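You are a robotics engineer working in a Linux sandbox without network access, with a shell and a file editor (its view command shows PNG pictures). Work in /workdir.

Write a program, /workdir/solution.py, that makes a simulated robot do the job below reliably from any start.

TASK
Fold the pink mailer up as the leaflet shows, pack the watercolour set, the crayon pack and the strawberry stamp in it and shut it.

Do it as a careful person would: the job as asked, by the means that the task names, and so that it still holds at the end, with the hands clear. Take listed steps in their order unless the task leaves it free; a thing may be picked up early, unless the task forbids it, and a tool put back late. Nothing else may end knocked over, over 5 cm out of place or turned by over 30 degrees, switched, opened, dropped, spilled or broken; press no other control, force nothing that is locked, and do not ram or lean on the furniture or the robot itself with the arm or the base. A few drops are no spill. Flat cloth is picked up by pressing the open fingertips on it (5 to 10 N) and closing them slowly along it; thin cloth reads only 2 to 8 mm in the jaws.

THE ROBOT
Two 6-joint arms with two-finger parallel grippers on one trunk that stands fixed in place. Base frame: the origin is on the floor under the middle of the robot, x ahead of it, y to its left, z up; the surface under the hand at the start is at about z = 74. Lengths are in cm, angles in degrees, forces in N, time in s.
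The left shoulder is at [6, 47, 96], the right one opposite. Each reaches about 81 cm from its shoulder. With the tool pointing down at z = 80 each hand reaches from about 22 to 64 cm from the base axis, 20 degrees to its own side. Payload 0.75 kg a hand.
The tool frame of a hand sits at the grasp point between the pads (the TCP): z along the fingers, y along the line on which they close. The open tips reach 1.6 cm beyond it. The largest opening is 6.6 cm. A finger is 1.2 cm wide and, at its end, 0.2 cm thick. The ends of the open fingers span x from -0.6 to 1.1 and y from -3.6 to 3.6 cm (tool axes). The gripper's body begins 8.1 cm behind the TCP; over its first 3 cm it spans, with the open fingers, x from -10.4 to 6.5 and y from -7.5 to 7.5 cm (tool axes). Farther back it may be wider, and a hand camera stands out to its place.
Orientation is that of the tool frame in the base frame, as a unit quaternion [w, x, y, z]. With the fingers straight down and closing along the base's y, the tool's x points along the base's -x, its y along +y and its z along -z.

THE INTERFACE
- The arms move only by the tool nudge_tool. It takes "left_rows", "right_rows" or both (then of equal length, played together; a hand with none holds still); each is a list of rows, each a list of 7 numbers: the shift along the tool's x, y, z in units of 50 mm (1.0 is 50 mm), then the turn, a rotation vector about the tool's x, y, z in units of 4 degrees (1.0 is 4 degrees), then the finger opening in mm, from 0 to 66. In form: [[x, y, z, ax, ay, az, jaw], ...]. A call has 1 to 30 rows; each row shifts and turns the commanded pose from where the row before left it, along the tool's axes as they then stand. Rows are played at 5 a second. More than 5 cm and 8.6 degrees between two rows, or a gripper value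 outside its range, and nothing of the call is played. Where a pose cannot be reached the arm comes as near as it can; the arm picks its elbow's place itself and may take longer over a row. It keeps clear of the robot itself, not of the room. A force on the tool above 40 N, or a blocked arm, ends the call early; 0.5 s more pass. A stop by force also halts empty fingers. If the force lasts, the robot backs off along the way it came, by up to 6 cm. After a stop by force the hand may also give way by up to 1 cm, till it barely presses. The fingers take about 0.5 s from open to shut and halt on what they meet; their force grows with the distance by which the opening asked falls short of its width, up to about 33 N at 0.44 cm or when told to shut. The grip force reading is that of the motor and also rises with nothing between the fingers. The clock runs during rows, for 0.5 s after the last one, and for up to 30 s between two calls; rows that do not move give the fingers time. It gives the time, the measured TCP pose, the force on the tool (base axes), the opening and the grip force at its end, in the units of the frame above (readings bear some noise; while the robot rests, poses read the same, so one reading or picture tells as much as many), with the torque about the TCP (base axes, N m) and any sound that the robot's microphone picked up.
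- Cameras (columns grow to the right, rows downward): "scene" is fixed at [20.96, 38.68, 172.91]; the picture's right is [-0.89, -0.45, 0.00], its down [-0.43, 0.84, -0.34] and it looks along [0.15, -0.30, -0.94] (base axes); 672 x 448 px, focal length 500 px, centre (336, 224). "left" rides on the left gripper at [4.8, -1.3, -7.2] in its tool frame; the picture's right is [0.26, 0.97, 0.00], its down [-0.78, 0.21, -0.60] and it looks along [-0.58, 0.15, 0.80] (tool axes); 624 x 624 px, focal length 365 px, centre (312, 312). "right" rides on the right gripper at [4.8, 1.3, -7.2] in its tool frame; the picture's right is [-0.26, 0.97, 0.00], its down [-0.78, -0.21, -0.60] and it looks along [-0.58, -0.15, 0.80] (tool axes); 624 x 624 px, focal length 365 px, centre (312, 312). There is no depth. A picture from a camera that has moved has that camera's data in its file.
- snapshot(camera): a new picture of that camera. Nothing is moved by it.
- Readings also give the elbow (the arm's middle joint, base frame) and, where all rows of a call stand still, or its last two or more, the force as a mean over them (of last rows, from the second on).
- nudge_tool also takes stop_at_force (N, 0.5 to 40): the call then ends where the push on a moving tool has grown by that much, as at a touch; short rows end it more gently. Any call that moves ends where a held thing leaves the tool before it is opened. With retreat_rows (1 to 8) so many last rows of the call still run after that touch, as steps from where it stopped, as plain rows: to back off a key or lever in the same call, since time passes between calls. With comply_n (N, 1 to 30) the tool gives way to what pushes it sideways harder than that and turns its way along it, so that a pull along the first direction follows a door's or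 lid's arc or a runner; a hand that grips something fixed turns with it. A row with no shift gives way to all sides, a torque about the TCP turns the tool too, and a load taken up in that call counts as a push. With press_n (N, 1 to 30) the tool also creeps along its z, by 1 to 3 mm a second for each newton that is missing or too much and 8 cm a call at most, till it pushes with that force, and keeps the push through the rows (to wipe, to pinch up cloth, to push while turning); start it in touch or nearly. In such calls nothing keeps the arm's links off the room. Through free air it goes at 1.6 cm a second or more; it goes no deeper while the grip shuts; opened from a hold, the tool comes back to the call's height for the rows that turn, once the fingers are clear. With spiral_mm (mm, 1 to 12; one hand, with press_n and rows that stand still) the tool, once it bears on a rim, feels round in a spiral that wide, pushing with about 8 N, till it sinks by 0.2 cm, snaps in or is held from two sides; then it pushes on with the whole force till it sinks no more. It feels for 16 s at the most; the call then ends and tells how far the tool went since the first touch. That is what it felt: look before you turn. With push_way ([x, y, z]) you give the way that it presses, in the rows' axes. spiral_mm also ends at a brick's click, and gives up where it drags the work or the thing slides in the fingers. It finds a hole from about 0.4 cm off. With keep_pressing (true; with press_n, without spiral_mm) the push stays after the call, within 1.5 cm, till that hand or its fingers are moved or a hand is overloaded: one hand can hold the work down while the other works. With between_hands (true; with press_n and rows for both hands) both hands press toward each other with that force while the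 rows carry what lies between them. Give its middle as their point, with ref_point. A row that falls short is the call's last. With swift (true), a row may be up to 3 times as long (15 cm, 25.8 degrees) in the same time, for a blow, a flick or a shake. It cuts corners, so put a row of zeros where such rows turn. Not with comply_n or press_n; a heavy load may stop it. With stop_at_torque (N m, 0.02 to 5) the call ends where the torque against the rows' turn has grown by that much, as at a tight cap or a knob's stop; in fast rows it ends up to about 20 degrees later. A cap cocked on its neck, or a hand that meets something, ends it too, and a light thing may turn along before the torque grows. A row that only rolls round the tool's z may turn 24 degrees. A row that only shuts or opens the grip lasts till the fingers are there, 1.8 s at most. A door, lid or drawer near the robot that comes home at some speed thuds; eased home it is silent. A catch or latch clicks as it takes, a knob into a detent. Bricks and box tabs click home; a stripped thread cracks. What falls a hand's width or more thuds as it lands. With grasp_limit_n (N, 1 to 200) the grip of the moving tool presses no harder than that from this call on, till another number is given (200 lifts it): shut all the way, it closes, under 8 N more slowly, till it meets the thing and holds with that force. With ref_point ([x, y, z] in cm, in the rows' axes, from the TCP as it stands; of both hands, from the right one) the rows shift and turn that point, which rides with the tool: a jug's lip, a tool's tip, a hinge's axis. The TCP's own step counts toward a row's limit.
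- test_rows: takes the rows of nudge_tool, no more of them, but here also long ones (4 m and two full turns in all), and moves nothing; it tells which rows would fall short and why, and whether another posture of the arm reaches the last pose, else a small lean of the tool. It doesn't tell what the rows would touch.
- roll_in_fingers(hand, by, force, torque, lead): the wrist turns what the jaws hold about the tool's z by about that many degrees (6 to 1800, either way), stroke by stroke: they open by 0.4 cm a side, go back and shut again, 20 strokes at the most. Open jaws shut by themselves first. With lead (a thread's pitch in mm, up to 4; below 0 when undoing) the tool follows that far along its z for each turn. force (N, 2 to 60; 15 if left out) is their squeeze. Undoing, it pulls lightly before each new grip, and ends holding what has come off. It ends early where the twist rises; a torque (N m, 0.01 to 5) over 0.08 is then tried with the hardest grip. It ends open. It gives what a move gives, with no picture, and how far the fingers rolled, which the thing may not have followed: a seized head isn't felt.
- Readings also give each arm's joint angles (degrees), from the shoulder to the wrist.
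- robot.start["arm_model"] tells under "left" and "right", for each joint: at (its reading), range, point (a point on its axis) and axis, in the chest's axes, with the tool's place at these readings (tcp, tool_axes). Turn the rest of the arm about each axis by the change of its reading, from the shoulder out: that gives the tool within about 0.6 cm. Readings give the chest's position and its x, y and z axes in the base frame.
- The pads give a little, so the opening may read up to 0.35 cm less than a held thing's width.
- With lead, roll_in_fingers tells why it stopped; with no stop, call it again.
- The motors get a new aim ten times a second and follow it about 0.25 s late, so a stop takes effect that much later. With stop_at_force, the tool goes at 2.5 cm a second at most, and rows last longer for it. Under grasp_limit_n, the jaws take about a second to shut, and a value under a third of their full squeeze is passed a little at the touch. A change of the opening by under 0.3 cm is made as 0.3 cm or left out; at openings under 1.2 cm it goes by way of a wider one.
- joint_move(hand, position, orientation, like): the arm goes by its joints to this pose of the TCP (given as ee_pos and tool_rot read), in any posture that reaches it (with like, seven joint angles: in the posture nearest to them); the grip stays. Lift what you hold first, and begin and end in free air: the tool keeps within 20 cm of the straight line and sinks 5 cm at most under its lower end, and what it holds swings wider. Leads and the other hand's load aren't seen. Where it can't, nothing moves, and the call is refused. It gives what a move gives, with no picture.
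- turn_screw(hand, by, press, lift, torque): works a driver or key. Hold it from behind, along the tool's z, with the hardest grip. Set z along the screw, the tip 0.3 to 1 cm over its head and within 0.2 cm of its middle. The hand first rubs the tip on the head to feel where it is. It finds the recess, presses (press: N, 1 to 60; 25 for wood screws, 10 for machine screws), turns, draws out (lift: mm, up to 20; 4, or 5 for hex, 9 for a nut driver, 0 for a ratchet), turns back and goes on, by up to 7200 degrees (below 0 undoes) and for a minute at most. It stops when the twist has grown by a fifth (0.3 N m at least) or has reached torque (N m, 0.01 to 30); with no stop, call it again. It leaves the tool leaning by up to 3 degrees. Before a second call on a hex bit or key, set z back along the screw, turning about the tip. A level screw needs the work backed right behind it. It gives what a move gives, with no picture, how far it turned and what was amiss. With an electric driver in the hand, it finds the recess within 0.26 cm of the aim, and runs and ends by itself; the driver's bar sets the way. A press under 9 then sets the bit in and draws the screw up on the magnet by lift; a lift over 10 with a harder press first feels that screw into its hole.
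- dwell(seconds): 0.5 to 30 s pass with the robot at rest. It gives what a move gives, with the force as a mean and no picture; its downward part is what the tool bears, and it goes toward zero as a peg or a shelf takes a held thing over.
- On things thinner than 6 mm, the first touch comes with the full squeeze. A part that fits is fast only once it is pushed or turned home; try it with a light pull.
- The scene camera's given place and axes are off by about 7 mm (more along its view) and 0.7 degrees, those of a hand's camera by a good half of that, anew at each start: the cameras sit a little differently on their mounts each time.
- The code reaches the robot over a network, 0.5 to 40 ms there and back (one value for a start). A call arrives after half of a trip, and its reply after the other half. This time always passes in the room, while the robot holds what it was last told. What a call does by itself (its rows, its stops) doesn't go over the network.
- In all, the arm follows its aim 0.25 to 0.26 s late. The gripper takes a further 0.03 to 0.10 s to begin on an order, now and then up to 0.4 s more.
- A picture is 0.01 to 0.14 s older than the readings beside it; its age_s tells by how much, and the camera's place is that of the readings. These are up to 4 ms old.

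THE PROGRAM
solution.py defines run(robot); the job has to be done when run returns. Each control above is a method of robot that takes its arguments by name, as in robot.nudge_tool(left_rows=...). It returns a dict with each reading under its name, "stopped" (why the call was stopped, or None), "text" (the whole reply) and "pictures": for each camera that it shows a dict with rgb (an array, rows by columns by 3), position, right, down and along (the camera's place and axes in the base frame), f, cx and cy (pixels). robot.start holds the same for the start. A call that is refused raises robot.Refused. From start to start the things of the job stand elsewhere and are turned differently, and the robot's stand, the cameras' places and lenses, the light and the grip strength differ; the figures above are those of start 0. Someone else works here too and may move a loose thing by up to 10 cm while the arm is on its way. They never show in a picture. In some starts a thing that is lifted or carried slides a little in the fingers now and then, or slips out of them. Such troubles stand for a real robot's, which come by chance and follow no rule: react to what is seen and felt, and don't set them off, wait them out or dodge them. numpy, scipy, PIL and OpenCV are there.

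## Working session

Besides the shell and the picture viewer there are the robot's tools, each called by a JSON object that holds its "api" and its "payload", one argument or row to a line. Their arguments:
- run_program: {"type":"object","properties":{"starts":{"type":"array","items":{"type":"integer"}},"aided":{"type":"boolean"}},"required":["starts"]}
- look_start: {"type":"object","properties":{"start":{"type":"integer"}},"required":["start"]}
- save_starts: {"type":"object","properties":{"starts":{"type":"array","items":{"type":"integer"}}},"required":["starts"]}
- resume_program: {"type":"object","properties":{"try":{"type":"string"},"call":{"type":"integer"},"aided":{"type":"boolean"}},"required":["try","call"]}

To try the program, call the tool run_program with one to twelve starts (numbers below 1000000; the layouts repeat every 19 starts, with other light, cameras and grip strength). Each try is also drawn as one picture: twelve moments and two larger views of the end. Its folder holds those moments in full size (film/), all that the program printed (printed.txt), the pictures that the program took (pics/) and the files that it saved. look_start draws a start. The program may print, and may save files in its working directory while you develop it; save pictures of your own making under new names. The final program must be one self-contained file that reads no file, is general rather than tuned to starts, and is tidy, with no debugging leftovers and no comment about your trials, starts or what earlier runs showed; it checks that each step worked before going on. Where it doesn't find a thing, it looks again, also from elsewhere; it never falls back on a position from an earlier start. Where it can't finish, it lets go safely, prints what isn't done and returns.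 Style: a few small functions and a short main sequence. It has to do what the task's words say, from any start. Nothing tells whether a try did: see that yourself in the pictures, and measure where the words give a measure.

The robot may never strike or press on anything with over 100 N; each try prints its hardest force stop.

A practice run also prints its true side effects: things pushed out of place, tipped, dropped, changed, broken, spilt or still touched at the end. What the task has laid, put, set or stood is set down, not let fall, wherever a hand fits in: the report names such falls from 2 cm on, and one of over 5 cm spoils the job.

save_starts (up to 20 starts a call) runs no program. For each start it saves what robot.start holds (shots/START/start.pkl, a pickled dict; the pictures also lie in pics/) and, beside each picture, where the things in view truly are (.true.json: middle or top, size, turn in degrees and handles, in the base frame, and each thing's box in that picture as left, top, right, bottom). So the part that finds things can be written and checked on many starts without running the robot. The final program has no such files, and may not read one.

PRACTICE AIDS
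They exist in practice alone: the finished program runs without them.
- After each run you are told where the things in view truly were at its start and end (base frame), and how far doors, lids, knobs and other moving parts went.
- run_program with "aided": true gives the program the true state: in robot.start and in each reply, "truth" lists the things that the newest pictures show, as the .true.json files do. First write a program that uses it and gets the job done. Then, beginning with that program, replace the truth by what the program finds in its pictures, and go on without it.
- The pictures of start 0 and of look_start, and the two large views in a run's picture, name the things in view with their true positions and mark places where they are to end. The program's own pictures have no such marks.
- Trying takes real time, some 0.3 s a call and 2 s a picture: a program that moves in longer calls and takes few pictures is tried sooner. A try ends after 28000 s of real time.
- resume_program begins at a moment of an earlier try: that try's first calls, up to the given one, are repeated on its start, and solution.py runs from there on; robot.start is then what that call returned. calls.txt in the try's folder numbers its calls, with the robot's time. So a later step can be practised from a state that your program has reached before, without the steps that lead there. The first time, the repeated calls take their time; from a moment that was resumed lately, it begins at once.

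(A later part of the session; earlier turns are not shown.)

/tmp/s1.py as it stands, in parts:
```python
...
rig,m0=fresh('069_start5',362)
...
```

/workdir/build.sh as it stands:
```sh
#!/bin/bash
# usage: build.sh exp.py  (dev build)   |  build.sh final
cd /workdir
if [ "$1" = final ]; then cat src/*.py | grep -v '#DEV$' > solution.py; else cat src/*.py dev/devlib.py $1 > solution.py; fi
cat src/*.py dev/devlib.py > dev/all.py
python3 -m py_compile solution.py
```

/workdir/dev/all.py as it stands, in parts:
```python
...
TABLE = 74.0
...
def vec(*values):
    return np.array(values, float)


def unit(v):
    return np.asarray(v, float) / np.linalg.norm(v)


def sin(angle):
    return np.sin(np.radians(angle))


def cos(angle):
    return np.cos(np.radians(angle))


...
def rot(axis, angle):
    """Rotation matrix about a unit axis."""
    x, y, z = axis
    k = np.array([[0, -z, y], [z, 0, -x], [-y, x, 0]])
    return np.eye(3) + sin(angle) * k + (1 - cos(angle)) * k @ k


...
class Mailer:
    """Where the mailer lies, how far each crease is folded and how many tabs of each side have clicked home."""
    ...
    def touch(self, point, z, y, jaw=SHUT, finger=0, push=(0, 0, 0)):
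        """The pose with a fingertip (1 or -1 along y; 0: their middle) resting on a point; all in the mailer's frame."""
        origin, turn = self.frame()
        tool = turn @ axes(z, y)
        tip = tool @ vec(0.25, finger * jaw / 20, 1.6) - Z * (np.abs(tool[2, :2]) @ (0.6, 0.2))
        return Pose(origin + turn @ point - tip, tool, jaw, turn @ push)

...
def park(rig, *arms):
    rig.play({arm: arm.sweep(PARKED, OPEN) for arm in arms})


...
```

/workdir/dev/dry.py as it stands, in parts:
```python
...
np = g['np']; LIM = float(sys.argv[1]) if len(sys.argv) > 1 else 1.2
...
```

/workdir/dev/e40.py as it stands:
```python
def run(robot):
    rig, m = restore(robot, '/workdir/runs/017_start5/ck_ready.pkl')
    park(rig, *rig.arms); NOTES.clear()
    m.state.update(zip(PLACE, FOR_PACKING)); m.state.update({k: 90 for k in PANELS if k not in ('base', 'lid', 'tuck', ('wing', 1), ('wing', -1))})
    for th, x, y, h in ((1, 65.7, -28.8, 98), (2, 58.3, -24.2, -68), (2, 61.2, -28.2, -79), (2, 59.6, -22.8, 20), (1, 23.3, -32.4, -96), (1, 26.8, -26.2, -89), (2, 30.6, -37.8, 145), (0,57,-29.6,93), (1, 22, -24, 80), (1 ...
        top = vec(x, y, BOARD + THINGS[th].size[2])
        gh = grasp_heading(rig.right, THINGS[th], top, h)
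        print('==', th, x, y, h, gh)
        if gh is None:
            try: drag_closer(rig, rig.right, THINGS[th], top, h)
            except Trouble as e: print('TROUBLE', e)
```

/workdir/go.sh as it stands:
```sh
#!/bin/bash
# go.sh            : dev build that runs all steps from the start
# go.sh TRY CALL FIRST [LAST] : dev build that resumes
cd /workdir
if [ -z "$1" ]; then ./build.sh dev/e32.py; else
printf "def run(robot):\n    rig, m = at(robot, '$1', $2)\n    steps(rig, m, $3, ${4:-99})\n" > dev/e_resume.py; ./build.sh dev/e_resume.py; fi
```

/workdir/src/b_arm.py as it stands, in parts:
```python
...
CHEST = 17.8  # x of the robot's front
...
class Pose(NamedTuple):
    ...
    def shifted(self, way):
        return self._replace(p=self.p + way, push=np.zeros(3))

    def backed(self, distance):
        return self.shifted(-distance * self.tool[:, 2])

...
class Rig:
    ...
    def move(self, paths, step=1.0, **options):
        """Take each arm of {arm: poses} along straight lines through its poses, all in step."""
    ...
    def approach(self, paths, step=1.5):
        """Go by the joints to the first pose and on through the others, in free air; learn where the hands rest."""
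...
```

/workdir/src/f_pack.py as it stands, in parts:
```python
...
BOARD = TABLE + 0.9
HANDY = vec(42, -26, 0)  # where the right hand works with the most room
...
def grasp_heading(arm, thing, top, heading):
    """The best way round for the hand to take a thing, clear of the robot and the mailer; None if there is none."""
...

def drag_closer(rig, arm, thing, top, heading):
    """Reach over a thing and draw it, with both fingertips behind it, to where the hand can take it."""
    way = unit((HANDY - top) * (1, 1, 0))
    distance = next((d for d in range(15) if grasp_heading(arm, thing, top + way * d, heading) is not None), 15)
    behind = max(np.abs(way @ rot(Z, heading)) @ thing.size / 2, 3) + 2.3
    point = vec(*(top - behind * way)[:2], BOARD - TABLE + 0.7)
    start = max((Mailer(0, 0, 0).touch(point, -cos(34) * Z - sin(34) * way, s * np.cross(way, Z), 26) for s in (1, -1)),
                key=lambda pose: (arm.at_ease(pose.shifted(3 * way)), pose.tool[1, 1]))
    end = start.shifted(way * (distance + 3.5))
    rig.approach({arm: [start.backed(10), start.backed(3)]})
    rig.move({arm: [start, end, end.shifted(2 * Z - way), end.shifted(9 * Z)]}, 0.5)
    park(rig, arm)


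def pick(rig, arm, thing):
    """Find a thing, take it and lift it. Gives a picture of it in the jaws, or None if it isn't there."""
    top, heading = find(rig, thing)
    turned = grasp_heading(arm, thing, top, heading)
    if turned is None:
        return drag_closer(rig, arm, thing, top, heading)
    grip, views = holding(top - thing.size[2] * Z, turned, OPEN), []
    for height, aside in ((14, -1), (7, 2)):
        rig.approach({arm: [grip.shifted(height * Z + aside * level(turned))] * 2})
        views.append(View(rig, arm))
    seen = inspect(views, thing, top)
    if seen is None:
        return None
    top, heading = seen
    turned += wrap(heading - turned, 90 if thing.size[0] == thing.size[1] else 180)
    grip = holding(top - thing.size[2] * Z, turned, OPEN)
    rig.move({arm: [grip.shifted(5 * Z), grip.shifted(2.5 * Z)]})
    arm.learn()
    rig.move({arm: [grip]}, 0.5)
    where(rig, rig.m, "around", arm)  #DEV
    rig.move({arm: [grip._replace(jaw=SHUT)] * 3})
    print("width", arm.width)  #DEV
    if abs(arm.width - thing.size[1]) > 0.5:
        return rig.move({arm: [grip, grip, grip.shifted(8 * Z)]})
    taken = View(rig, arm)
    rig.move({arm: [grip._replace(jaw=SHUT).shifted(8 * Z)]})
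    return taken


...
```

```bash
cd /workdir; sed -i "s/print('==', th, x, y, h, gh)/print('==', f'{th},{x},{y},{gh}')/" dev/e40.py; ./build.sh dev/e40.py && python3 dev/dry.py 2.5; sed -n 1143,1147p solution.py; grep -n "plate" -r dev/*.py | head; ls shots/13/pics
```

```text
dry ok; least margin (7, '1,65.7,-28.8,None drag_closer:1146', 'right', 2, array([ 19.,  61.,  50., -19.,  38.,  41.]))
1,23.3,-32.4,None drag_closer:1145 SWEEP r tip-plate 3.5
1,23.3,-32.4,None drag_closer:1145 r finger-plate 1.1; rail-plate 2.2; cam-plate 1.6
1,23.3,-32.4,None drag_closer:1146 r rail-plate 0.3; cam-plate 0.0; finger-plate 0.0; wrist-plate 3.1
1,22,-24,None drag_closer:1145 SWEEP r tip-plate 3.8
1,22,-24,None drag_closer:1145 r finger-plate 1.4; rail-plate 3.7; cam-plate 1.9
1,22,-24,None drag_closer:1146 r rail-plate 1.8; cam-plate 0.0; finger-plate 0.1; wrist-plate 3.6
1,24,-40,None drag_closer:1145 SWEEP r tip-plate 3.9
1,24,-40,None drag_closer:1145 r rail-plate 1.2; finger-plate 1.6; cam-plate 1.8
1,24,-40,None drag_closer:1146 r rail-plate 0.0; cam-plate 0.0; finger-plate 0.5; wrist-plate 3.1
2,24,-30,None drag_closer:1145 r cam-plate 2.8; finger-plate 3.1
2,24,-30,None drag_closer:1146 r cam-plate 0.0; finger-plate 1.6; rail-plate 2.9
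                key=lambda pose: (arm.at_ease(pose.shifted(3 * way)), pose.tool[1, 1]))
    end = start.shifted(way * (distance + 3.5))
    rig.approach({arm: [start.backed(10), start.backed(3)]})
    rig.move({arm: [start, end, end.shifted(2 * Z - way), end.shifted(9 * Z)]}, 0.5)
    park(rig, arm)
dev/all.py:569:        _, score, _, pixel = cv2.minMaxLoc(cv2.matchTemplate(votes, shape, cv2.TM_CCORR))
dev/all.py:588:        _, score, _, (column, row) = cv2.minMaxLoc(cv2.matchTemplate(votes, shape, cv2.TM_CCORR))
dev/all.py:1084:            match, area = match + cv2.matchTemplate(plan, shape - 0.5 * halo, cv2.TM_CCORR), area + shape.sum()
dev/clear.py:27:        out[part, 'plate'] = np.hypot(np.maximum(P[:, 0] - 17.8, 0), np.maximum(np.maximum(P[:, 2] - 86.5, 80 - P[:, 2]), 0)).min()
dev/dry.py:26:                    if c < (LIM + 1.5 if k[1] in ('plate', 'other hand') or g['TIPS'] else LIM - 0.7 if k[0] == 'finger' else LIM): d = notes.setdefault((tag, arm.name[0]), {}); d[k] = min(c, d.get(k, 9))
dev/search.py:24:            c = c + 1.0 if k[0] == 'finger' else c - 1 if k[1] in ('plate', 'other hand') else c
000_left.json
000_left.png
000_left.true.json
000_right.json
000_right.png
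000_right.true.json
000_scene.json
000_scene.png
000_scene.true.json
```

View /workdir/shots/13/pics/000_scene.png

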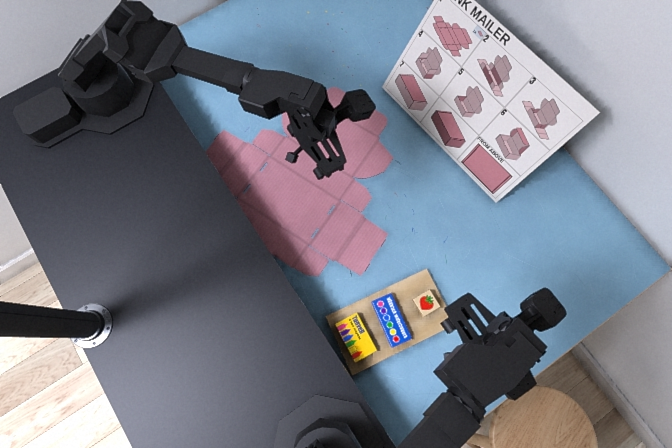

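```bash
cd /workdir; sed -n '/^== 14/,/^== 16/p' runs/076_start1/log.txt | cut -c1-150 | head -30; ls runs | grep -E 'start(13|16|8)$'
```

```text
== 14 crayon pack from call 310
find crayon pack [ 65.7 -28.7  76.6] 100 0.66
find crayon pack [ 57.3 -27.7  76.6] 100 0.66
inspect [ 57.33 -28.17  76.6 ] 99 1.02
  (around) r miss [-0.1  0.2 -0. ] 1deg F [-3. -2.  5.] w 6.6
width 5.3
in hand [0.   0.25 0.  ] 0.1 0.35 5.3
  (down) r miss [0.1 0.  0.4] 0deg F [0. 1. 9.] w 5.3
[left] #335 x=32.4 y=-1.0 yaw=25 front=89 back=89 lid=3 Lfe=90 Lo=90 Lt=95 Li=85 Ro=90 Rt=93 Ri=86
    watercolour set [-0.2  1.1  1.1] -1.0 0
    crayon pack [-0.5 -5.4  1.1] -1.0 0
    strawberry stamp [  1.5 -34.1   1.8] 75.0 0
== 15 strawberry stamp from call 337
find strawberry stamp [ 48.3 -30.   76.7] 40 0.42
inspect [ 48.46 -30.38  76.7 ] 72 0.92
  (around) r miss [ 0.1 -0.1  0. ] 1deg F [3. 1. 5.] w 6.6
width 4.42
in hand [ 0.   -0.25  0.  ] 0 0.89 4.4
  (down) r miss [ 0.1 -0.3  0. ] 1deg F [2. 6. 8.] w 4.4
[left] #354 x=32.2 y=-0.9 yaw=25 front=89 back=89 lid=3 Lfe=90 Lo=90 Lt=95 Li=85 Ro=90 Rt=93 Ri=86
    watercolour set [-0.2  1.3  1.1] 0.0 0
    crayon pack [-0.6 -5.3  1.1] -1.0 0
    strawberry stamp [-2.3  6.1  1.2] -90.0 0
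== 16 fold_wing from call 356
072_start13
073_start13
074_start13
075_start13
076_start13
078_start13
078_start8
085_start13
085_start8
```

```bash
cd /workdir; python3 - <<'E'
s = open('src/f_pack.py').read()
a, b = s.index('def drag_closer'), s.index('def pick(')
s = s[:a] + '''def drag_closer(rig, arm, thing, top, heading):
    """Reach over a thing and draw it, with both fingertips behind it, to where the hand can take it."""
    way = unit((HANDY - top) * (1, 0.3, 0))
    distance = next((d for d in range(15) if grasp_heading(arm, thing, top + way * d, heading) is not None), 15)
    behind = max(np.abs(way @ rot(Z, heading)) @ thing.size / 2, 3) + 2.2
    point = vec(*(top - behind * way)[:2], BOARD - TABLE + 0.7)
    start = Mailer(0, 0, 0).touch(point, -cos(34) * Z - sin(34) * way, np.cross(way, Z), 26)
    end = start.shifted(way * (distance + 3.5))
    rig.approach({arm: [start.backed(12), start.backed(3)]})
    rig.move({arm: [start, end, end.shifted(2 * Z - way), end.backed(12)]}, 0.5)
    park(rig, arm)


''' + s[b:]
open('src/f_pack.py', 'w').write(s)
E
./build.sh dev/e40.py && python3 dev/dry.py 2.5
```

```text
dry ok; least margin (4, '1,23.3,-32.4,None drag_closer:1145', 'right', 6, array([  27.,   27.,  122.,   17.,   61., -167.]))
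1,23.3,-32.4,None drag_closer:1144 r finger-plate 2.3; dummy-plate 3.6
1,23.3,-32.4,None drag_closer:1145 r rail-plate 2.3; dummy-plate 0.7; finger-plate 0.9
1,22,-24,None drag_closer:1144 r finger-plate 1.4; rail-plate 3.7; dummy-plate 3.2
1,22,-24,None drag_closer:1145 r rail-plate 2.0; dummy-plate 0.5; finger-plate 0.3; wrist-plate 3.8
2,24,-30,None drag_closer:1144 r finger-plate 3.4
2,24,-30,None drag_closer:1145 r dummy-plate 1.3; finger-plate 1.9; rail-plate 3.6
```

```bash
cd /workdir; python3 - <<'E'
s = open('src/f_pack.py').read()
a, b = s.index('def drag_closer'), s.index('def pick(')
s = s[:a] + '''def drag_closer(rig, arm, thing, top, heading):
    """Reach over a thing and draw it, with both fingertips behind it, to where the hand can take it."""
    way = unit((HANDY - top) * (1, 0.3, 0))
    distance = next((d for d in range(15) if grasp_heading(arm, thing, top + way * d, heading) is not None), 15)
    x, y, _ = top - way * (max(np.abs(way @ rot(Z, heading)) @ thing.size / 2, 3) + 2.3)
    point = max(x, CHEST + 2.2), y, BOARD - TABLE + 0.7
    start = Mailer(0, 0, 0).touch(point, -cos(34) * Z - sin(34) * way, Y - way[1] * way, 26)
    end = start.shifted(way * (distance + 3.5))
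    rig.approach({arm: [start.backed(12), start.backed(3)]})
    rig.move({arm: [start, end, end.shifted(2 * Z - way), end.backed(12)]}, 0.5)
    park(rig, arm)


''' + s[b:]
open('src/f_pack.py', 'w').write(s)
E
./build.sh dev/e40.py && python3 dev/dry.py 2.5; ./go.sh; python3 dev/fuzz.py 12 | cut -c1-200
```

```text
dry ok; least margin (8, '1,65.7,-28.8,None drag_closer:1145', 'right', 2, array([ 18.,  60.,  52., -16.,  35.,  35.]))
1,23.3,-32.4,None drag_closer:1144 r cam-plate 3.9
1,23.3,-32.4,None drag_closer:1145 r cam-plate 1.7; finger-plate 3.3
1,22,-24,None drag_closer:1145 r cam-plate 1.9; finger-plate 3.5
1,24,-40,None drag_closer:1144 r cam-plate 3.6
1,24,-40,None drag_closer:1145 r cam-plate 1.0; finger-plate 2.8
2,24,-30,None drag_closer:1144 r cam-plate 4.0
2,24,-30,None drag_closer:1145 r cam-plate 1.8; finger-plate 3.4
```

{"api": "run_program", "payload": {
  "starts": [13,3,4,6,5,14,12,15,16,17,1,2],
  "aided": true
}}

```text
start 13: the program ran to its end; ended at 1059 s after 423 calls; force stops 1, the hardest at 44 N; side effects: none; picture: runs/086_start13/film.png
truly, at the start (base frame, cm): pink mailer middle [28.5, 3.7, 74.1], turned -68.0 degrees; watercolour set middle [32.0, -33.8, 75.7], turned -101.0 degrees; pink mailer inside top [28.8, 3.8, 74.3], turned -68.0 degrees; crayon pack middle [23.3, -32.4, 75.7], turned -96.0 degrees; strawberry stamp middle [40.7, -35.2, 75.8], turned -94.0 degrees; pink mailer back wall middle [37.8, 7.5, 74.1], turned to -0.0 degrees (shut 90.0, open 0.0); pink mailer right back ear middle [42.8, -5.1, 74.1], turned to 0.0 degrees (shut 90.0, open 0.0); pink mailer right outer wall middle [33.9, -9.5, 74.1], turned to 0.0 degrees (shut 90.0, open 0.0); pink mailer right wall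 top middle [35.3, -13.0, 74.1], turned to 0.0 degrees (shut 90.0, open 0.0); pink mailer front wall middle [19.2, -0.1, 74.1], turned to 0.0 degrees (shut 90.0, open 0.0); pink mailer right inner wall middle [36.7, -16.4, 74.1], turned to 0.0 degrees (shut 90.0, open 0.0); pink mailer right front ear middle [24.4, -12.6, 74.1], turned to -0.0 degrees (shut 90.0, open 0.0); pink mailer lid middle [46.9, 11.2, 74.1], turned to 0.0 degrees (shut 90.0, open 0.0); pink mailer right lid wing middle [51.7, -0.1, 74.1], turned to 0.0 degrees (shut 90.0, open 0.0); prize board middle [32.0, -33.8, 74.4], turned -99.0 degrees; pink mailer left back ear middle [32.5, 19.9, 74.1], turned to 0.0 degrees (shut 90.0, open 0.0)
truly, at the end (base frame, cm): pink mailer middle [31.9, 0.0, 74.1], turned -65.0 degrees; watercolour set middle [31.4, 0.9, 75.1], turned -154.0 degrees; pink mailer inside top [32.3, 0.2, 74.3], turned -65.0 degrees; crayon pack middle [29.3, -31.2, 75.7], turned -97.0 degrees; strawberry stamp middle [40.7, -35.2, 75.8], turned -94.0 degrees; prize board middle [32.0, -33.8, 74.4], turned -99.0 degrees; pink mailer left lid wing middle [32.4, 13.8, 87.5], turned to -1.5 degrees (shut 90.0, open 0.0); pink mailer right lid wing middle [42.8, -8.4, 87.5], turned to 0.2 degrees (shut 90.0, open 0.0); pink mailer right wall top middle [36.4, -9.5, 80.9], turned to 93.2 degrees (shut 90.0, open 0.0); pink mailer tuck flap middle [37.1, 2.4, 96.9], turned to 0.0 degrees (shut 90.0, open 0.0); pink mailer right outer wall middle [36.5, -9.8, 77.6], turned to 89.6 degrees (shut 90.0, open 0.0); pink mailer left back ear middle [30.8, 11.1, 77.5], turned to 89.6 degrees (shut 90.0, open 0.0); pink mailer left wall top middle [27.4, 9.5, 81.0], turned to 88.4 degrees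 (shut 90.0, open 0.0); pink mailer lid middle [37.6, 2.7, 87.4], turned to 4.4 degrees (shut 90.0, open 0.0); pink mailer left outer wall middle [27.3, 9.8, 77.6], turned to 89.6 degrees (shut 90.0, open 0.0); pink mailer left inner wall middle [27.6, 9.2, 77.6], turned to 91.0 degrees (shut 90.0, open 0.0)
truly, parts that move: pink mailer back wall turns from 90 (shut) to 0 (open) degrees: -0 at the start, -0 to 90.2 on the way, 89.3 at the end; pink mailer right back ear turns from 90 (shut) to 0 (open) degrees: 0 at the start, -5.4 to 141.5 on the way, 89.6 at the end; pink mailer right outer wall turns from 90 (shut) to 0 (open) degrees: 0 at the start, -3 to 90.4 on the way, 89.6 at the end; pink mailer right wall top turns from 90 (shut) to 0 (open) degrees: 0 at the start, -0.6 to 98.1 on the way, 93.2 at the end; pink mailer front wall turns from 90 (shut) to 0 (open) degrees: 0 at the start, 0 to 143.9 on the way, 89.3 at the end; pink mailer right inner wall turns from 90 (shut) to 0 (open) degrees: 0 at the start, 0 to 107.7 on the way, 86.2 at the end; pink mailer right front ear turns from 90 (shut) to 0 (open) degrees: -0 at the start, -20.4 to 141.5 on the way, 89.6 at the end; pink mailer lid turns from 90 (shut) to 0 (open) degrees: 0 at the start, -0.4 to 12.8 on the way, 4.4 at the end

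start 3: the program ran to its end; ended at 1042 s after 395 calls; force stops 0; side effects: none; picture: runs/086_start3/film.png
truly, at the start (base frame, cm): pink mailer middle [30.0, 6.0, 74.1], turned -115.0 degrees; watercolour set middle [42.3, -35.2, 75.7], turned 47.0 degrees; pink mailer inside top [30.4, 5.8, 74.3], turned -115.0 degrees; crayon pack middle [48.9, -41.0, 75.7], turned 52.0 degrees; strawberry stamp middle [35.7, -29.4, 75.8], turned 54.0 degrees; pink mailer right outer wall middle [24.0, -6.9, 74.1], turned to 0.0 degrees (shut 90.0, open 0.0); pink mailer right back ear middle [33.3, -10.4, 74.1], turned to 0.0 degrees (shut 90.0, open 0.0); pink mailer right wall top middle [22.4, -10.3, 74.1], turned to 0.0 degrees (shut 90.0, open 0.0); pink mailer back wall middle [39.1, 1.7, 74.1], turned to -0.0 degrees (shut 90.0, open 0.0); pink mailer right inner wall middle [20.9, -13.7, 74.1], turned to 0.0 degrees (shut 90.0, open 0.0); pink mailer front wall middle [20.9, 10.2, 74.1], turned to 0.0 degrees (shut 90.0, open 0.0); pink mailer right lid wing middle [43.0, -13.6, 74.1], turned to 0.0 degrees (shut 90.0, open 0.0); pink mailer lid middle [48.1, -2.4, 74.1], turned to 0.0 degrees (shut 90.0, open 0.0); pink mailer left outer wall middle [36.0, 18.9, 74.1], turned to 0.0 degrees (shut 90.0, open 0.0); pink mailer left back ear middle [44.7, 14.0, 74.1], turned to 0.0 degrees (shut 90.0, open 0.0); prize board middle [42.3, -35.2, 74.4], turned 49.0 degrees
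truly, at the end (base frame, cm): pink mailer middle [41.3, 15.5, 74.1], turned -61.0 degrees; watercolour set middle [41.2, 17.7, 75.1], turned 29.0 degrees; pink mailer inside top [41.6, 15.7, 74.3], turned -61.0 degrees; crayon pack middle [45.0, 12.6, 75.1], turned 30.0 degrees; strawberry stamp middle [41.8, 23.5, 75.2], turned -151.0 degrees; pink mailer left lid wing middle [37.7, 27.6, 86.2], turned to -4.8 degrees (shut 90.0, open 0.0); pink mailer left wall top middle [36.2, 24.8, 80.9], turned to 94.8 degrees (shut 90.0, open 0.0); prize board middle [42.3, -35.2, 74.4], turned 49.0 degrees; pink mailer tuck flap middle [38.2, 13.8, 93.3], turned to 1.5 degrees (shut 90.0, open 0.0); pink mailer lid middle [43.5, 16.7, 86.0], turned to 39.5 degrees (shut 90.0, open 0.0); pink mailer left outer wall middle [36.1, 25.1, 77.6], turned to 89.6 degrees (shut 90.0, open 0.0); pink mailer left inner wall middle [36.4, 24.4, 77.5], turned to 84.6 degrees (shut 90.0, open 0.0); pink mailer back wall middle [47.1, 18.7, 77.6], turned to 89.8 degrees (shut 90.0, open 0.0); pink mailer front wall middle [35.4, 12.3, 77.5], turned to 89.2 degrees (shut 90.0, open 0.0); pink mailer right lid wing middle [49.4, 6.0, 86.1], turned to -2.3 degrees (shut 90.0, open 0.0); pink mailer right wall top middle [46.3, 6.3, 80.9], turned to 93.7 degrees (shut 90.0, open 0.0)
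truly, parts that move: pink mailer right outer wall turns from 90 (shut) to 0 (open) degrees: 0 at the start, -2.4 to 90.4 on the way, 89.6 at the end; pink mailer right back ear turns from 90 (shut) to 0 (open) degrees: 0 at the start, -3.4 to 141.1 on the way, 89.6 at the end; pink mailer right wall top turns from 90 (shut) to 0 (open) degrees: 0 at the start, -1 to 94.6 on the way, 93.7 at the end; pink mailer back wall turns from 90 (shut) to 0 (open) degrees: -0 at the start, -0.1 to 89.8 on the way, 89.8 at the end; pink mailer right inner wall turns from 90 (shut) to 0 (open) degrees: 0 at the start, 0 to 111.8 on the way, 85.7 at the end; pink mailer front wall turns from 90 (shut) to 0 (open) degrees: 0 at the start, 0 to 143.9 on the way, 89.2 at the end; pink mailer right lid wing turns from 90 (shut) to 0 (open) degrees: 0 at the start, -2.3 to 0.3 on the way, -2.3 at the end; pink mailer lid turns from 90 (shut) to 0 (open) degrees: 0 at the start, 0 to 56.4 on the way, 39.5 at the end

start 4: the program ran to its end; ended at 1031 s after 396 calls; force stops 1, the hardest at 40 N; side effects: none; picture: runs/086_start4/film.png
truly, at the start (base frame, cm): pink mailer middle [29.6, 2.8, 74.2], turned -62.0 degrees; watercolour set middle [38.8, -34.3, 75.7], turned -1.0 degrees; pink mailer inside top [29.9, 3.0, 74.3], turned -62.0 degrees; crayon pack middle [39.0, -43.1, 75.8], turned 4.0 degrees; strawberry stamp middle [38.6, -25.5, 75.8], turned 6.0 degrees; pink mailer front wall middle [20.7, -2.0, 74.1], turned to 0.0 degrees (shut 90.0, open 0.0); pink mailer right outer wall middle [36.4, -9.7, 74.2], turned to 0.0 degrees (shut 90.0, open 0.0); pink mailer back wall middle [38.4, 7.6, 74.2], turned to -0.0 degrees (shut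 90.0, open 0.0); pink mailer right front ear middle [27.3, -13.8, 74.1], turned to -0.0 degrees (shut 90.0, open 0.0); pink mailer right wall top middle [38.1, -13.0, 74.2], turned to -0.0 degrees (shut 90.0, open 0.0); prize board middle [38.8, -34.3, 74.5], turned 1.0 degrees; pink mailer right back ear middle [44.7, -4.3, 74.2], turned to -0.0 degrees (shut 90.0, open 0.0); pink mailer left outer wall middle [22.8, 15.3, 74.2], turned to -0.0 degrees (shut 90.0, open 0.0); pink mailer right inner wall middle [39.9, -16.2, 74.2], turned to -0.0 degrees (shut 90.0, open 0.0); pink mailer left back ear middle [31.9, 19.4, 74.2], turned to 0.0 degrees (shut 90.0, open 0.0); pink mailer left wall top middle [21.0, 18.6, 74.2], turned to -0.0 degrees (shut 90.0, open 0.0)
truly, at the end (base frame, cm): pink mailer middle [32.2, 12.4, 74.1], turned -104.0 degrees; watercolour set middle [38.5, -34.3, 75.7], turned 0.0 degrees; pink mailer inside top [32.6, 12.3, 74.3], turned -104.0 degrees; crayon pack middle [38.9, -43.1, 75.7], turned 5.0 degrees; strawberry stamp middle [38.1, -25.5, 75.8], turned 7.0 degrees; pink mailer left lid wing middle [44.7, 21.8, 87.2], turned to 1.7 degrees (shut 90.0, open 0.0); pink mailer left inner wall middle [37.6, 33.4, 74.2], turned to -0.2 degrees (shut 90.0, open 0.0); prize board middle [38.5, -34.3, 74.4], turned 2.0 degrees; pink mailer left wall top middle [36.7, 29.8, 74.2], turned to 0.7 degrees (shut 90.0, open 0.0); pink mailer left back ear middle [39.5, 21.8, 78.1], turned to 80.9 degrees (shut 90.0, open 0.0); pink mailer left front ear middle [31.0, 24.0, 77.7], turned to 80.6 degrees (shut 90.0, open 0.0); pink mailer left outer wall middle [35.7, 26.2, 74.1], turned to -0.0 degrees (shut 90.0, open 0.0); pink mailer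 tuck flap middle [43.4, 9.5, 96.4], turned to 0.1 degrees (shut 90.0, open 0.0); pink mailer lid middle [41.7, 10.0, 87.0], turned to 6.6 degrees (shut 90.0, open 0.0); pink mailer back wall middle [39.6, 10.5, 77.4], turned to 73.1 degrees (shut 90.0, open 0.0); pink mailer front wall middle [25.4, 14.1, 77.5], turned to 84.1 degrees (shut 90.0, open 0.0)
truly, parts that move: pink mailer front wall turns from 90 (shut) to 0 (open) degrees: 0 at the start, 0 to 144.5 on the way, 84.1 at the end; pink mailer right outer wall turns from 90 (shut) to 0 (open) degrees: 0 at the start, -3.7 to 90.4 on the way, 48.4 at the end; pink mailer back wall turns from 90 (shut) to 0 (open) degrees: -0 at the start, -0 to 92 on the way, 73.1 at the end; pink mailer right front ear turns from 90 (shut) to 0 (open) degrees: -0 at the start, -22 to 140.2 on the way, 82.7 at the end; pink mailer right wall top turns from 90 (shut) to 0 (open) degrees: -0 at the start, -2.9 to 14.8 on the way, 1.3 at the end; pink mailer right back ear turns from 90 (shut) to 0 (open) degrees: -0 at the start, -2.6 to 140.2 on the way, 80.4 at the end; pink mailer left outer wall turns from 90 (shut) to 0 (open) degrees: -0 at the start, -0.1 to 1 on the way, -0 at the end; pink mailer right inner wall turns from 90 (shut) to 0 (open) degrees: -0 at the start, -0 to 36.7 on the way, 16.6 at the end

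start 6: the program ran to its end; ended at 1193 s after 447 calls; force stops 0; side effects: none; picture: runs/086_start6/film.png
truly, at the start (base frame, cm): pink mailer middle [26.9, 7.5, 74.1], turned -105.0 degrees; watercolour set middle [37.8, -31.4, 75.7], turned -177.0 degrees; pink mailer inside top [27.3, 7.4, 74.3], turned -105.0 degrees; crayon pack middle [37.0, -22.7, 75.7], turned -172.0 degrees; strawberry stamp middle [38.7, -40.2, 75.8], turned -170.0 degrees; prize board middle [37.8, -31.4, 74.4], turned -175.0 degrees; pink mailer back wall middle [36.6, 5.0, 74.1], turned to -0.0 degrees (shut 90.0, open 0.0); pink mailer right outer wall middle [23.2, -6.2, 74.1], turned to 0.0 degrees (shut 90.0, open 0.0); pink mailer right back ear middle [33.0, -8.0, 74.1], turned to 0.0 degrees (shut 90.0, open 0.0); pink mailer right wall top middle [22.3, -9.8, 74.1], turned to 0.0 degrees (shut 90.0, open 0.0); pink mailer front wall middle [17.2, 10.1, 74.1], turned to 0.0 degrees (shut 90.0, open 0.0); pink mailer right inner wall middle [21.3, -13.4, 74.1], turned to 0.0 degrees (shut 90.0, open 0.0); pink mailer lid middle [46.2, 2.4, 74.1], turned to 0.0 degrees (shut 90.0, open 0.0); pink mailer right lid wing middle [43.1, -9.4, 74.1], turned to 0.0 degrees (shut 90.0, open 0.0); pink mailer left back ear middle [39.9, 18.0, 74.1], turned to 0.0 degrees (shut 90.0, open 0.0); pink mailer left outer wall middle [30.5, 21.3, 74.1], turned to 0.0 degrees (shut 90.0, open 0.0)
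truly, at the end (base frame, cm): prize board middle [37.8, -31.4, 74.4], turned -175.0 degrees; pink mailer right wall top middle [39.8, -10.8, 80.9], turned to 93.5 degrees (shut 90.0, open 0.0); pink mailer left wall top middle [38.1, 10.2, 80.9], turned to 94.8 degrees (shut 90.0, open 0.0); pink mailer right outer wall middle [39.8, -11.1, 77.6], turned to 89.6 degrees (shut 90.0, open 0.0); pink mailer right inner wall middle [39.8, -10.4, 77.6], turned to 85.9 degrees (shut 90.0, open 0.0); pink mailer right lid wing middle [39.7, -9.7, 78.2], turned to 94.6 degrees (shut 90.0, open 0.0); pink mailer left outer wall middle [38.1, 10.6, 77.6], turned to 89.6 degrees (shut 90.0, open 0.0); pink mailer left inner wall middle [38.1, 9.8, 77.5], turned to 84.6 degrees (shut 90.0, open 0.0); pink mailer left lid wing middle [38.2, 9.2, 78.2], turned to 94.9 degrees (shut 90.0, open 0.0)
truly, parts that move: pink mailer back wall turns from 90 (shut) to 0 (open) degrees: -0 at the start, -0.1 to 91.1 on the way, 91.1 at the end; pink mailer right outer wall turns from 90 (shut) to 0 (open) degrees: 0 at the start, -2.7 to 90.4 on the way, 89.6 at the end; pink mailer right back ear turns from 90 (shut) to 0 (open) degrees: 0 at the start, -4.2 to 141.5 on the way, 89.6 at the end; pink mailer right wall top turns from 90 (shut) to 0 (open) degrees: 0 at the start, -1 to 98 on the way, 93.5 at the end; pink mailer front wall turns from 90 (shut) to 0 (open) degrees: 0 at the start, 0 to 144.8 on the way, 89.2 at the end; pink mailer right inner wall turns from 90 (shut) to 0 (open) degrees: 0 at the start, 0 to 108.7 on the way, 85.9 at the end; pink mailer lid turns from 90 (shut) to 0 (open) degrees: 0 at the start, 0 to 90.9 on the way, 90.9 at the end; pink mailer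 right lid wing turns from 90 (shut) to 0 (open) degrees: 0 at the start, 0 to 163.2 on the way, 94.6 at the end

start 5: the program ran to its end; ended at 1241 s after 515 calls; force stops 0; side effects: none; picture: runs/086_start5/film.png
truly, at the start (base frame, cm): pink mailer middle [31.0, 2.2, 74.1], turned -102.0 degrees; watercolour set middle [52.5, -29.1, 75.7], turned -86.0 degrees; pink mailer inside top [31.4, 2.2, 74.3], turned -102.0 degrees; crayon pack middle [43.7, -30.0, 75.7], turned -81.0 degrees; strawberry stamp middle [61.2, -28.2, 75.8], turned -79.0 degrees; pink mailer back wall middle [40.9, 0.1, 74.1], turned to -0.0 degrees (shut 90.0, open 0.0); pink mailer left outer wall middle [34.1, 16.2, 74.1], turned to 0.0 degrees (shut 90.0, open 0.0); pink mailer left back ear middle [43.6, 13.3, 74.1], turned to 0.0 degrees (shut 90.0, open 0.0); pink mailer front wall middle [21.2, 4.4, 74.1], turned to 0.0 degrees (shut 90.0, open 0.0); pink mailer left wall top middle [34.8, 19.8, 74.1], turned to 0.0 degrees (shut 90.0, open 0.0); pink mailer lid middle [50.5, -2.0, 74.1], turned to 0.0 degrees (shut 90.0, open 0.0); pink mailer right outer wall middle [28.0, -11.7, 74.1], turned to 0.0 degrees (shut 90.0, open 0.0); pink mailer right back ear middle [37.9, -13.1, 74.1], turned to 0.0 degrees (shut 90.0, open 0.0); pink mailer left front ear middle [24.2, 17.5, 74.1], turned to -0.0 degrees (shut 90.0, open 0.0); pink mailer left lid wing middle [53.2, 10.0, 74.1], turned to 0.0 degrees (shut 90.0, open 0.0); pink mailer left inner wall middle [35.6, 23.4, 74.1], turned to 0.0 degrees (shut 90.0, open 0.0)
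truly, at the end (base frame, cm): pink mailer middle [32.8, -0.8, 74.1], turned -64.0 degrees; watercolour set middle [31.0, 0.6, 75.1], turned -154.0 degrees; pink mailer inside top [33.1, -0.6, 74.3], turned -64.0 degrees; crayon pack middle [34.9, -5.0, 75.1], turned -155.0 degrees; strawberry stamp middle [61.2, -28.2, 75.8], turned -79.0 degrees; prize board middle [52.5, -29.1, 74.4], turned -84.0 degrees; pink mailer left lid wing middle [33.3, 13.0, 87.5], turned to -2.5 degrees (shut 90.0, open 0.0); pink mailer right lid wing middle [43.7, -9.2, 87.5], turned to 0.1 degrees (shut 90.0, open 0.0); pink mailer right wall top middle [37.3, -10.3, 80.9], turned to 93.3 degrees (shut 90.0, open 0.0); pink mailer right outer wall middle [37.5, -10.6, 77.6], turned to 89.6 degrees (shut 90.0, open 0.0); pink mailer right inner wall middle [37.1, -9.9, 77.6], turned to 86.1 degrees (shut 90.0, open 0.0); pink mailer tuck flap middle [37.8, 1.6, 96.9], turned to 0.0 degrees (shut 90.0, open 0.0); pink mailer left back ear middle [31.6, 10.3, 77.5], turned to 89.6 degrees (shut 90.0, open 0.0); pink mailer left wall top middle [28.3, 8.7, 80.9], turned to 93.9 degrees (shut 90.0, open 0.0); pink mailer lid middle [38.4, 1.9, 87.4], turned to 4.6 degrees (shut 90.0, open 0.0); pink mailer left outer wall middle [28.1, 9.0, 77.6], turned to 89.6 degrees (shut 90.0, open 0.0)
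truly, parts that move: pink mailer back wall turns from 90 (shut) to 0 (open) degrees: -0 at the start, -0.1 to 89.4 on the way, 89.4 at the end; pink mailer left outer wall turns from 90 (shut) to 0 (open) degrees: 0 at the start, -0.1 to 90.4 on the way, 89.6 at the end; pink mailer left back ear turns from 90 (shut) to 0 (open) degrees: 0 at the start, -4.5 to 141.8 on the way, 89.6 at the end; pink mailer front wall turns from 90 (shut) to 0 (open) degrees: 0 at the start, 0 to 146 on the way, 89.4 at the end; pink mailer left wall top turns from 90 (shut) to 0 (open) degrees: 0 at the start, 0 to 99.4 on the way, 93.9 at the end; pink mailer lid turns from 90 (shut) to 0 (open) degrees: 0 at the start, 0 to 17 on the way, 4.6 at the end; pink mailer right outer wall turns from 90 (shut) to 0 (open) degrees: 0 at the start, -3.9 to 90.4 on the way, 89.6 at the end; pink mailer right back ear turns from 90 (shut) to 0 (open) degrees: 0 at the start, -4.5 to 141.1 on the way, 89.6 at the end

start 14: the program ran to its end; ended at 810 s after 291 calls; force stops 1, the hardest at 43 N; side effects: none; picture: runs/086_start14/film.png
truly, at the start (base frame, cm): pink mailer middle [29.1, 3.0, 74.1], turned -109.0 degrees; watercolour set middle [39.3, -29.3, 75.7], turned -90.0 degrees; pink mailer inside top [29.5, 2.9, 74.3], turned -109.0 degrees; crayon pack middle [30.5, -29.6, 75.7], turned -85.0 degrees; strawberry stamp middle [48.1, -29.0, 75.8], turned -83.0 degrees; pink mailer back wall middle [38.6, -0.3, 74.1], turned to -0.0 degrees (shut 90.0, open 0.0); pink mailer right outer wall middle [24.4, -10.5, 74.1], turned to 0.0 degrees (shut 90.0, open 0.0); pink mailer front wall middle [19.7, 6.3, 74.1], turned to 0.0 degrees (shut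 90.0, open 0.0); pink mailer right back ear middle [34.0, -13.0, 74.1], turned to 0.0 degrees (shut 90.0, open 0.0); pink mailer right wall top middle [23.2, -14.0, 74.1], turned to 0.0 degrees (shut 90.0, open 0.0); prize board middle [39.3, -29.3, 74.4], turned -88.0 degrees; pink mailer right inner wall middle [21.9, -17.5, 74.1], turned to 0.0 degrees (shut 90.0, open 0.0); pink mailer left outer wall middle [33.8, 16.4, 74.1], turned to 0.0 degrees (shut 90.0, open 0.0); pink mailer lid middle [47.9, -3.6, 74.1], turned to 0.0 degrees (shut 90.0, open 0.0); pink mailer left back ear middle [43.0, 12.4, 74.1], turned to 0.0 degrees (shut 90.0, open 0.0); pink mailer right lid wing middle [44.0, -15.2, 74.1], turned to 0.0 degrees (shut 90.0, open 0.0)
truly, at the end (base frame, cm): pink mailer middle [35.4, 10.5, 74.1], turned -96.0 degrees; watercolour set middle [39.3, -29.3, 75.7], turned -90.0 degrees; pink mailer inside top [35.8, 10.4, 74.3], turned -96.0 degrees; crayon pack middle [30.5, -29.6, 75.7], turned -85.0 degrees; strawberry stamp middle [48.1, -29.0, 75.8], turned -83.0 degrees; pink mailer left lid wing middle [45.3, 21.8, 87.4], turned to -2.4 degrees (shut 90.0, open 0.0); pink mailer left inner wall middle [37.6, 32.0, 74.2], turned to -0.1 degrees (shut 90.0, open 0.0); prize board middle [39.3, -29.3, 74.4], turned -88.0 degrees; pink mailer left wall top middle [37.2, 28.4, 74.2], turned to 0.5 degrees (shut 90.0, open 0.0); pink mailer left back ear middle [40.9, 21.0, 78.0], turned to 80.0 degrees (shut 90.0, open 0.0); pink mailer left front ear middle [32.5, 21.7, 77.7], turned to 82.9 degrees (shut 90.0, open 0.0); pink mailer tuck flap middle [44.7, 9.5, 96.8], turned to 0.0 degrees (shut 90.0, open 0.0); pink mailer left outer wall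 middle [36.8, 24.6, 74.2], turned to 0.1 degrees (shut 90.0, open 0.0); pink mailer lid middle [44.0, 9.6, 87.3], turned to 7.6 degrees (shut 90.0, open 0.0); pink mailer back wall middle [42.7, 9.7, 77.5], turned to 77.7 degrees (shut 90.0, open 0.0); pink mailer front wall middle [28.5, 11.2, 77.5], turned to 84.4 degrees (shut 90.0, open 0.0)
truly, parts that move: pink mailer back wall turns from 90 (shut) to 0 (open) degrees: -0 at the start, -0.1 to 92 on the way, 77.7 at the end; pink mailer right outer wall turns from 90 (shut) to 0 (open) degrees: 0 at the start, -1 to 90.4 on the way, 48 at the end; pink mailer front wall turns from 90 (shut) to 0 (open) degrees: 0 at the start, 0 to 143.1 on the way, 84.4 at the end; pink mailer right back ear turns from 90 (shut) to 0 (open) degrees: 0 at the start, -3 to 139.6 on the way, 80.4 at the end; pink mailer right wall top turns from 90 (shut) to 0 (open) degrees: 0 at the start, -0.9 to 64 on the way, 34.7 at the end; pink mailer right inner wall turns from 90 (shut) to 0 (open) degrees: 0 at the start, 0 to 120 on the way, 70.7 at the end; pink mailer left outer wall turns from 90 (shut) to 0 (open) degrees: 0 at the start, -0.1 to 1.9 on the way, 0.1 at the end; pink mailer lid turns from 90 (shut) to 0 (open) degrees: 0 at the start, 0 to 22.9 on the way, 7.6 at the end

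start 12: the program ran to its end; ended at 1268 s after 477 calls; force stops 1, the hardest at 40 N; side effects: none; picture: runs/086_start12/film.png
truly, at the start (base frame, cm): pink mailer middle [35.2, 18.0, 74.1], turned -125.0 degrees; watercolour set middle [51.1, -25.3, 75.7], turned -76.0 degrees; pink mailer inside top [35.5, 17.8, 74.3], turned -125.0 degrees; crayon pack middle [42.7, -27.7, 75.7], turned -71.0 degrees; strawberry stamp middle [59.6, -22.8, 75.8], turned -69.0 degrees; pink mailer right back ear middle [35.6, 1.3, 74.1], turned to 0.0 degrees (shut 90.0, open 0.0); pink mailer right outer wall middle [27.0, 6.4, 74.1], turned to 0.0 degrees (shut 90.0, open 0.0); pink mailer back wall middle [43.4, 12.3, 74.1], turned to -0.0 degrees (shut 90.0, open 0.0); pink mailer right wall top middle [24.9, 3.3, 74.1], turned to 0.0 degrees (shut 90.0, open 0.0); pink mailer right inner wall middle [22.8, 0.3, 74.1], turned to 0.0 degrees (shut 90.0, open 0.0); pink mailer right lid wing middle [44.6, -3.5, 74.1], turned to 0.0 degrees (shut 90.0, open 0.0); pink mailer right front ear middle [19.3, 12.6, 74.1], turned to -0.0 degrees (shut 90.0, open 0.0); pink mailer lid middle [51.5, 6.6, 74.1], turned to 0.0 degrees (shut 90.0, open 0.0); pink mailer front wall middle [27.0, 23.8, 74.1], turned to 0.0 degrees (shut 90.0, open 0.0); pink mailer left back ear middle [51.0, 23.4, 74.1], turned to 0.0 degrees (shut 90.0, open 0.0); pink mailer left outer wall middle [43.3, 29.7, 74.1], turned to 0.0 degrees (shut 90.0, open 0.0)
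truly, at the end (base frame, cm): prize board middle [51.1, -25.3, 74.4], turned -74.0 degrees; pink mailer right wall top middle [39.7, -10.6, 80.9], turned to 94.1 degrees (shut 90.0, open 0.0); pink mailer left wall top middle [38.5, 10.4, 80.9], turned to 93.8 degrees (shut 90.0, open 0.0); pink mailer right outer wall middle [39.7, -11.0, 77.6], turned to 89.6 degrees (shut 90.0, open 0.0); pink mailer left outer wall middle [38.5, 10.7, 77.6], turned to 89.6 degrees (shut 90.0, open 0.0); pink mailer left lid wing middle [38.5, 9.6, 78.2], turned to 89.1 degrees (shut 90.0, open 0.0); pink mailer right inner wall middle [39.6, -10.3, 77.6], turned to 85.3 degrees (shut 90.0, open 0.0); pink mailer left inner wall middle [38.5, 10.0, 77.6], turned to 85.6 degrees (shut 90.0, open 0.0); pink mailer right lid wing middle [39.6, -9.6, 78.2], turned to 95.0 degrees (shut 90.0, open 0.0)
truly, parts that move: pink mailer right back ear turns from 90 (shut) to 0 (open) degrees: 0 at the start, -5.3 to 143.9 on the way, 89.6 at the end; pink mailer right outer wall turns from 90 (shut) to 0 (open) degrees: 0 at the start, -3 to 90.4 on the way, 89.6 at the end; pink mailer back wall turns from 90 (shut) to 0 (open) degrees: -0 at the start, -0 to 91.1 on the way, 91.1 at the end; pink mailer right wall top turns from 90 (shut) to 0 (open) degrees: 0 at the start, -0.7 to 95.1 on the way, 94.1 at the end; pink mailer right inner wall turns from 90 (shut) to 0 (open) degrees: 0 at the start, 0 to 109.3 on the way, 85.3 at the end; pink mailer right lid wing turns from 90 (shut) to 0 (open) degrees: 0 at the start, -1.5 to 165.5 on the way, 95 at the end; pink mailer right front ear turns from 90 (shut) to 0 (open) degrees: -0 at the start, -23.8 to 141.6 on the way, 89.6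 at the end; pink mailer lid turns from 90 (shut) to 0 (open) degrees: 0 at the start, 0 to 90.9 on the way, 90.9 at the end

start 15: the program ran to its end; ended at 1220 s after 451 calls; force stops 0; side effects: none; picture: runs/086_start15/film.png
truly, at the start (base frame, cm): pink mailer middle [28.7, 10.1, 74.1], turned -115.0 degrees; watercolour set middle [43.6, -28.3, 75.7], turned -104.0 degrees; pink mailer inside top [29.1, 9.9, 74.3], turned -115.0 degrees; crayon pack middle [35.0, -26.5, 75.7], turned -99.0 degrees; strawberry stamp middle [52.2, -30.1, 75.8], turned -97.0 degrees; pink mailer back wall middle [37.9, 5.9, 74.1], turned to -0.0 degrees (shut 90.0, open 0.0); prize board middle [43.6, -28.3, 74.4], turned -102.0 degrees; pink mailer right back ear middle [32.1, -6.3, 74.1], turned to 0.0 degrees (shut 90.0, open 0.0); pink mailer lid middle [46.8, 1.7, 74.1], turned to 0.0 degrees (shut 90.0, open 0.0); pink mailer right outer wall middle [22.8, -2.8, 74.1], turned to 0.0 degrees (shut 90.0, open 0.0); pink mailer right lid wing middle [41.8, -9.4, 74.1], turned to 0.0 degrees (shut 90.0, open 0.0); pink mailer left back ear middle [43.4, 18.2, 74.1], turned to 0.0 degrees (shut 90.0, open 0.0); pink mailer right wall top middle [21.2, -6.2, 74.1], turned to 0.0 degrees (shut 90.0, open 0.0); pink mailer front wall middle [19.6, 14.3, 74.1], turned to 0.0 degrees (shut 90.0, open 0.0); pink mailer left outer wall middle [34.7, 23.0, 74.1], turned to 0.0 degrees (shut 90.0, open 0.0); pink mailer left lid wing middle [52.1, 12.8, 74.1], turned to 0.0 degrees (shut 90.0, open 0.0)
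truly, at the end (base frame, cm): pink mailer middle [38.7, -0.2, 74.1], turned -87.0 degrees; prize board middle [43.6, -28.3, 74.4], turned -102.0 degrees; pink mailer right wall top middle [39.2, -10.7, 80.9], turned to 93.2 degrees (shut 90.0, open 0.0); pink mailer left wall top middle [38.1, 10.3, 80.9], turned to 93.9 degrees (shut 90.0, open 0.0); pink mailer right outer wall middle [39.3, -11.0, 77.6], turned to 89.6 degrees (shut 90.0, open 0.0); pink mailer right inner wall middle [39.2, -10.3, 77.6], turned to 86.2 degrees (shut 90.0, open 0.0); pink mailer left outer wall middle [38.1, 10.7, 77.6], turned to 89.6 degrees (shut 90.0, open 0.0); pink mailer right lid wing middle [39.2, -9.6, 78.2], turned to 95.0 degrees (shut 90.0, open 0.0); pink mailer left inner wall middle [38.1, 10.0, 77.6], turned to 85.4 degrees (shut 90.0, open 0.0); pink mailer left lid wing middle [38.2, 9.3, 78.2], turned to 94.4 degrees (shut 90.0, open 0.0)
truly, parts that move: pink mailer back wall turns from 90 (shut) to 0 (open) degrees: -0 at the start, -0 to 91.1 on the way, 91.1 at the end; pink mailer right back ear turns from 90 (shut) to 0 (open) degrees: 0 at the start, -3.9 to 139.8 on the way, 89.6 at the end; pink mailer lid turns from 90 (shut) to 0 (open) degrees: 0 at the start, 0 to 90.9 on the way, 90.9 at the end; pink mailer right outer wall turns from 90 (shut) to 0 (open) degrees: 0 at the start, -1.8 to 90.4 on the way, 89.6 at the end; pink mailer right lid wing turns from 90 (shut) to 0 (open) degrees: 0 at the start, -2 to 164.6 on the way, 95 at the end; pink mailer left back ear turns from 90 (shut) to 0 (open) degrees: 0 at the start, -3.9 to 140.4 on the way, 89.6 at the end; pink mailer right wall top turns from 90 (shut) to 0 (open) degrees: 0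 at the start, -1 to 98.1 on the way, 93.2 at the end; pink mailer front wall turns from 90 (shut) to 0 (open) degrees: 0 at the start, 0 to 144.1 on the way, 89.2 at the end

start 16: the program ran to its end; ended at 1038 s after 395 calls; force stops 0; side effects: none; picture: runs/086_start16/film.png
truly, at the start (base frame, cm): pink mailer middle [29.3, 2.2, 74.2], turned -76.0 degrees; watercolour set middle [35.6, -26.6, 75.7], turned -94.0 degrees; pink mailer inside top [29.7, 2.3, 74.3], turned -76.0 degrees; crayon pack middle [26.8, -26.2, 75.8], turned -89.0 degrees; strawberry stamp middle [44.4, -27.0, 75.8], turned -87.0 degrees; pink mailer front wall middle [19.6, -0.1, 74.1], turned to 0.0 degrees (shut 90.0, open 0.0); pink mailer right outer wall middle [32.7, -11.6, 74.2], turned to 0.0 degrees (shut 90.0, open 0.0); pink mailer back wall middle [39.1, 4.6, 74.2], turned to -0.0 degrees (shut 90.0, open 0.0); pink mailer right front ear middle [22.9, -13.2, 74.1], turned to -0.0 degrees (shut 90.0, open 0.0); pink mailer right wall top middle [33.6, -15.2, 74.2], turned to -0.0 degrees (shut 90.0, open 0.0); pink mailer right back ear middle [42.2, -8.5, 74.2], turned to -0.0 degrees (shut 90.0, open 0.0); pink mailer left outer wall middle [26.0, 16.1, 74.2], turned to -0.0 degrees (shut 90.0, open 0.0); pink mailer left front ear middle [16.5, 13.0, 74.1], turned to 0.0 degrees (shut 90.0, open 0.0); pink mailer right inner wall middle [34.5, -18.8, 74.1], turned to -0.0 degrees (shut 90.0, open 0.0); pink mailer left back ear middle [35.8, 17.7, 74.2], turned to 0.0 degrees (shut 90.0, open 0.0); pink mailer left wall top middle [25.1, 19.7, 74.2], turned to -0.0 degrees (shut 90.0, open 0.0)
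truly, at the end (base frame, cm): pink mailer middle [40.4, 15.7, 74.2], turned -67.0 degrees; watercolour set middle [40.6, 17.9, 75.1], turned -157.0 degrees; pink mailer inside top [40.8, 15.8, 74.3], turned -67.0 degrees; crayon pack middle [43.5, 12.9, 75.1], turned -161.0 degrees; strawberry stamp middle [39.9, 22.9, 75.2], turned 114.0 degrees; pink mailer left lid wing middle [38.3, 28.1, 86.3], turned to -4.6 degrees (shut 90.0, open 0.0); pink mailer left wall top middle [36.4, 25.4, 80.9], turned to 94.2 degrees (shut 90.0, open 0.0); pink mailer tuck flap middle [37.4, 14.4, 93.5], turned to 3.7 degrees (shut 90.0, open 0.0); pink mailer left outer wall middle [36.3, 25.7, 77.6], turned to 89.6 degrees (shut 90.0, open 0.0); pink mailer lid middle [42.9, 16.7, 86.1], turned to 37.6 degrees (shut 90.0, open 0.0); pink mailer left inner wall middle [36.5, 25.0, 77.5], turned to 85.1 degrees (shut 90.0, open 0.0); prize board middle [35.3, -26.4, 74.4], turned -93.0 degrees; pink mailer back wall middle [46.6, 18.3, 77.6], turned to 90.0 degrees (shut 90.0, open 0.0); pink mailer front wall middle [34.3, 13.1, 77.5], turned to 89.6 degrees (shut 90.0, open 0.0); pink mailer right lid wing middle [47.6, 5.4, 86.2], turned to -0.9 degrees (shut 90.0, open 0.0); pink mailer right wall top middle [44.5, 6.0, 80.9], turned to 94.8 degrees (shut 90.0, open 0.0)
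truly, parts that move: pink mailer front wall turns from 90 (shut) to 0 (open) degrees: 0 at the start, 0 to 145.5 on the way, 89.6 at the end; pink mailer right outer wall turns from 90 (shut) to 0 (open) degrees: 0 at the start, -3.6 to 90.4 on the way, 89.6 at the end; pink mailer back wall turns from 90 (shut) to 0 (open) degrees: -0 at the start, -0 to 90 on the way, 90 at the end; pink mailer right front ear turns from 90 (shut) to 0 (open) degrees: -0 at the start, -24.8 to 146.3 on the way, 89.6 at the end; pink mailer right wall top turns from 90 (shut) to 0 (open) degrees: -0 at the start, -1 to 95 on the way, 94.8 at the end; pink mailer right back ear turns from 90 (shut) to 0 (open) degrees: -0 at the start, -4.3 to 143.4 on the way, 89.6 at the end; pink mailer left outer wall turns from 90 (shut) to 0 (open) degrees: -0 at the start, -0.1 to 90.4 on the way, 89.6 at the end; pink mailer left front ear turns from 90 (shut) to 0 (open) degrees: 0 at the start, -24.8 to 144.9 on the way, 89.6 at the end

start 17: the program ran to its end; ended at 1217 s after 444 calls; force stops 0; side effects: none; picture: runs/086_start17/film.png
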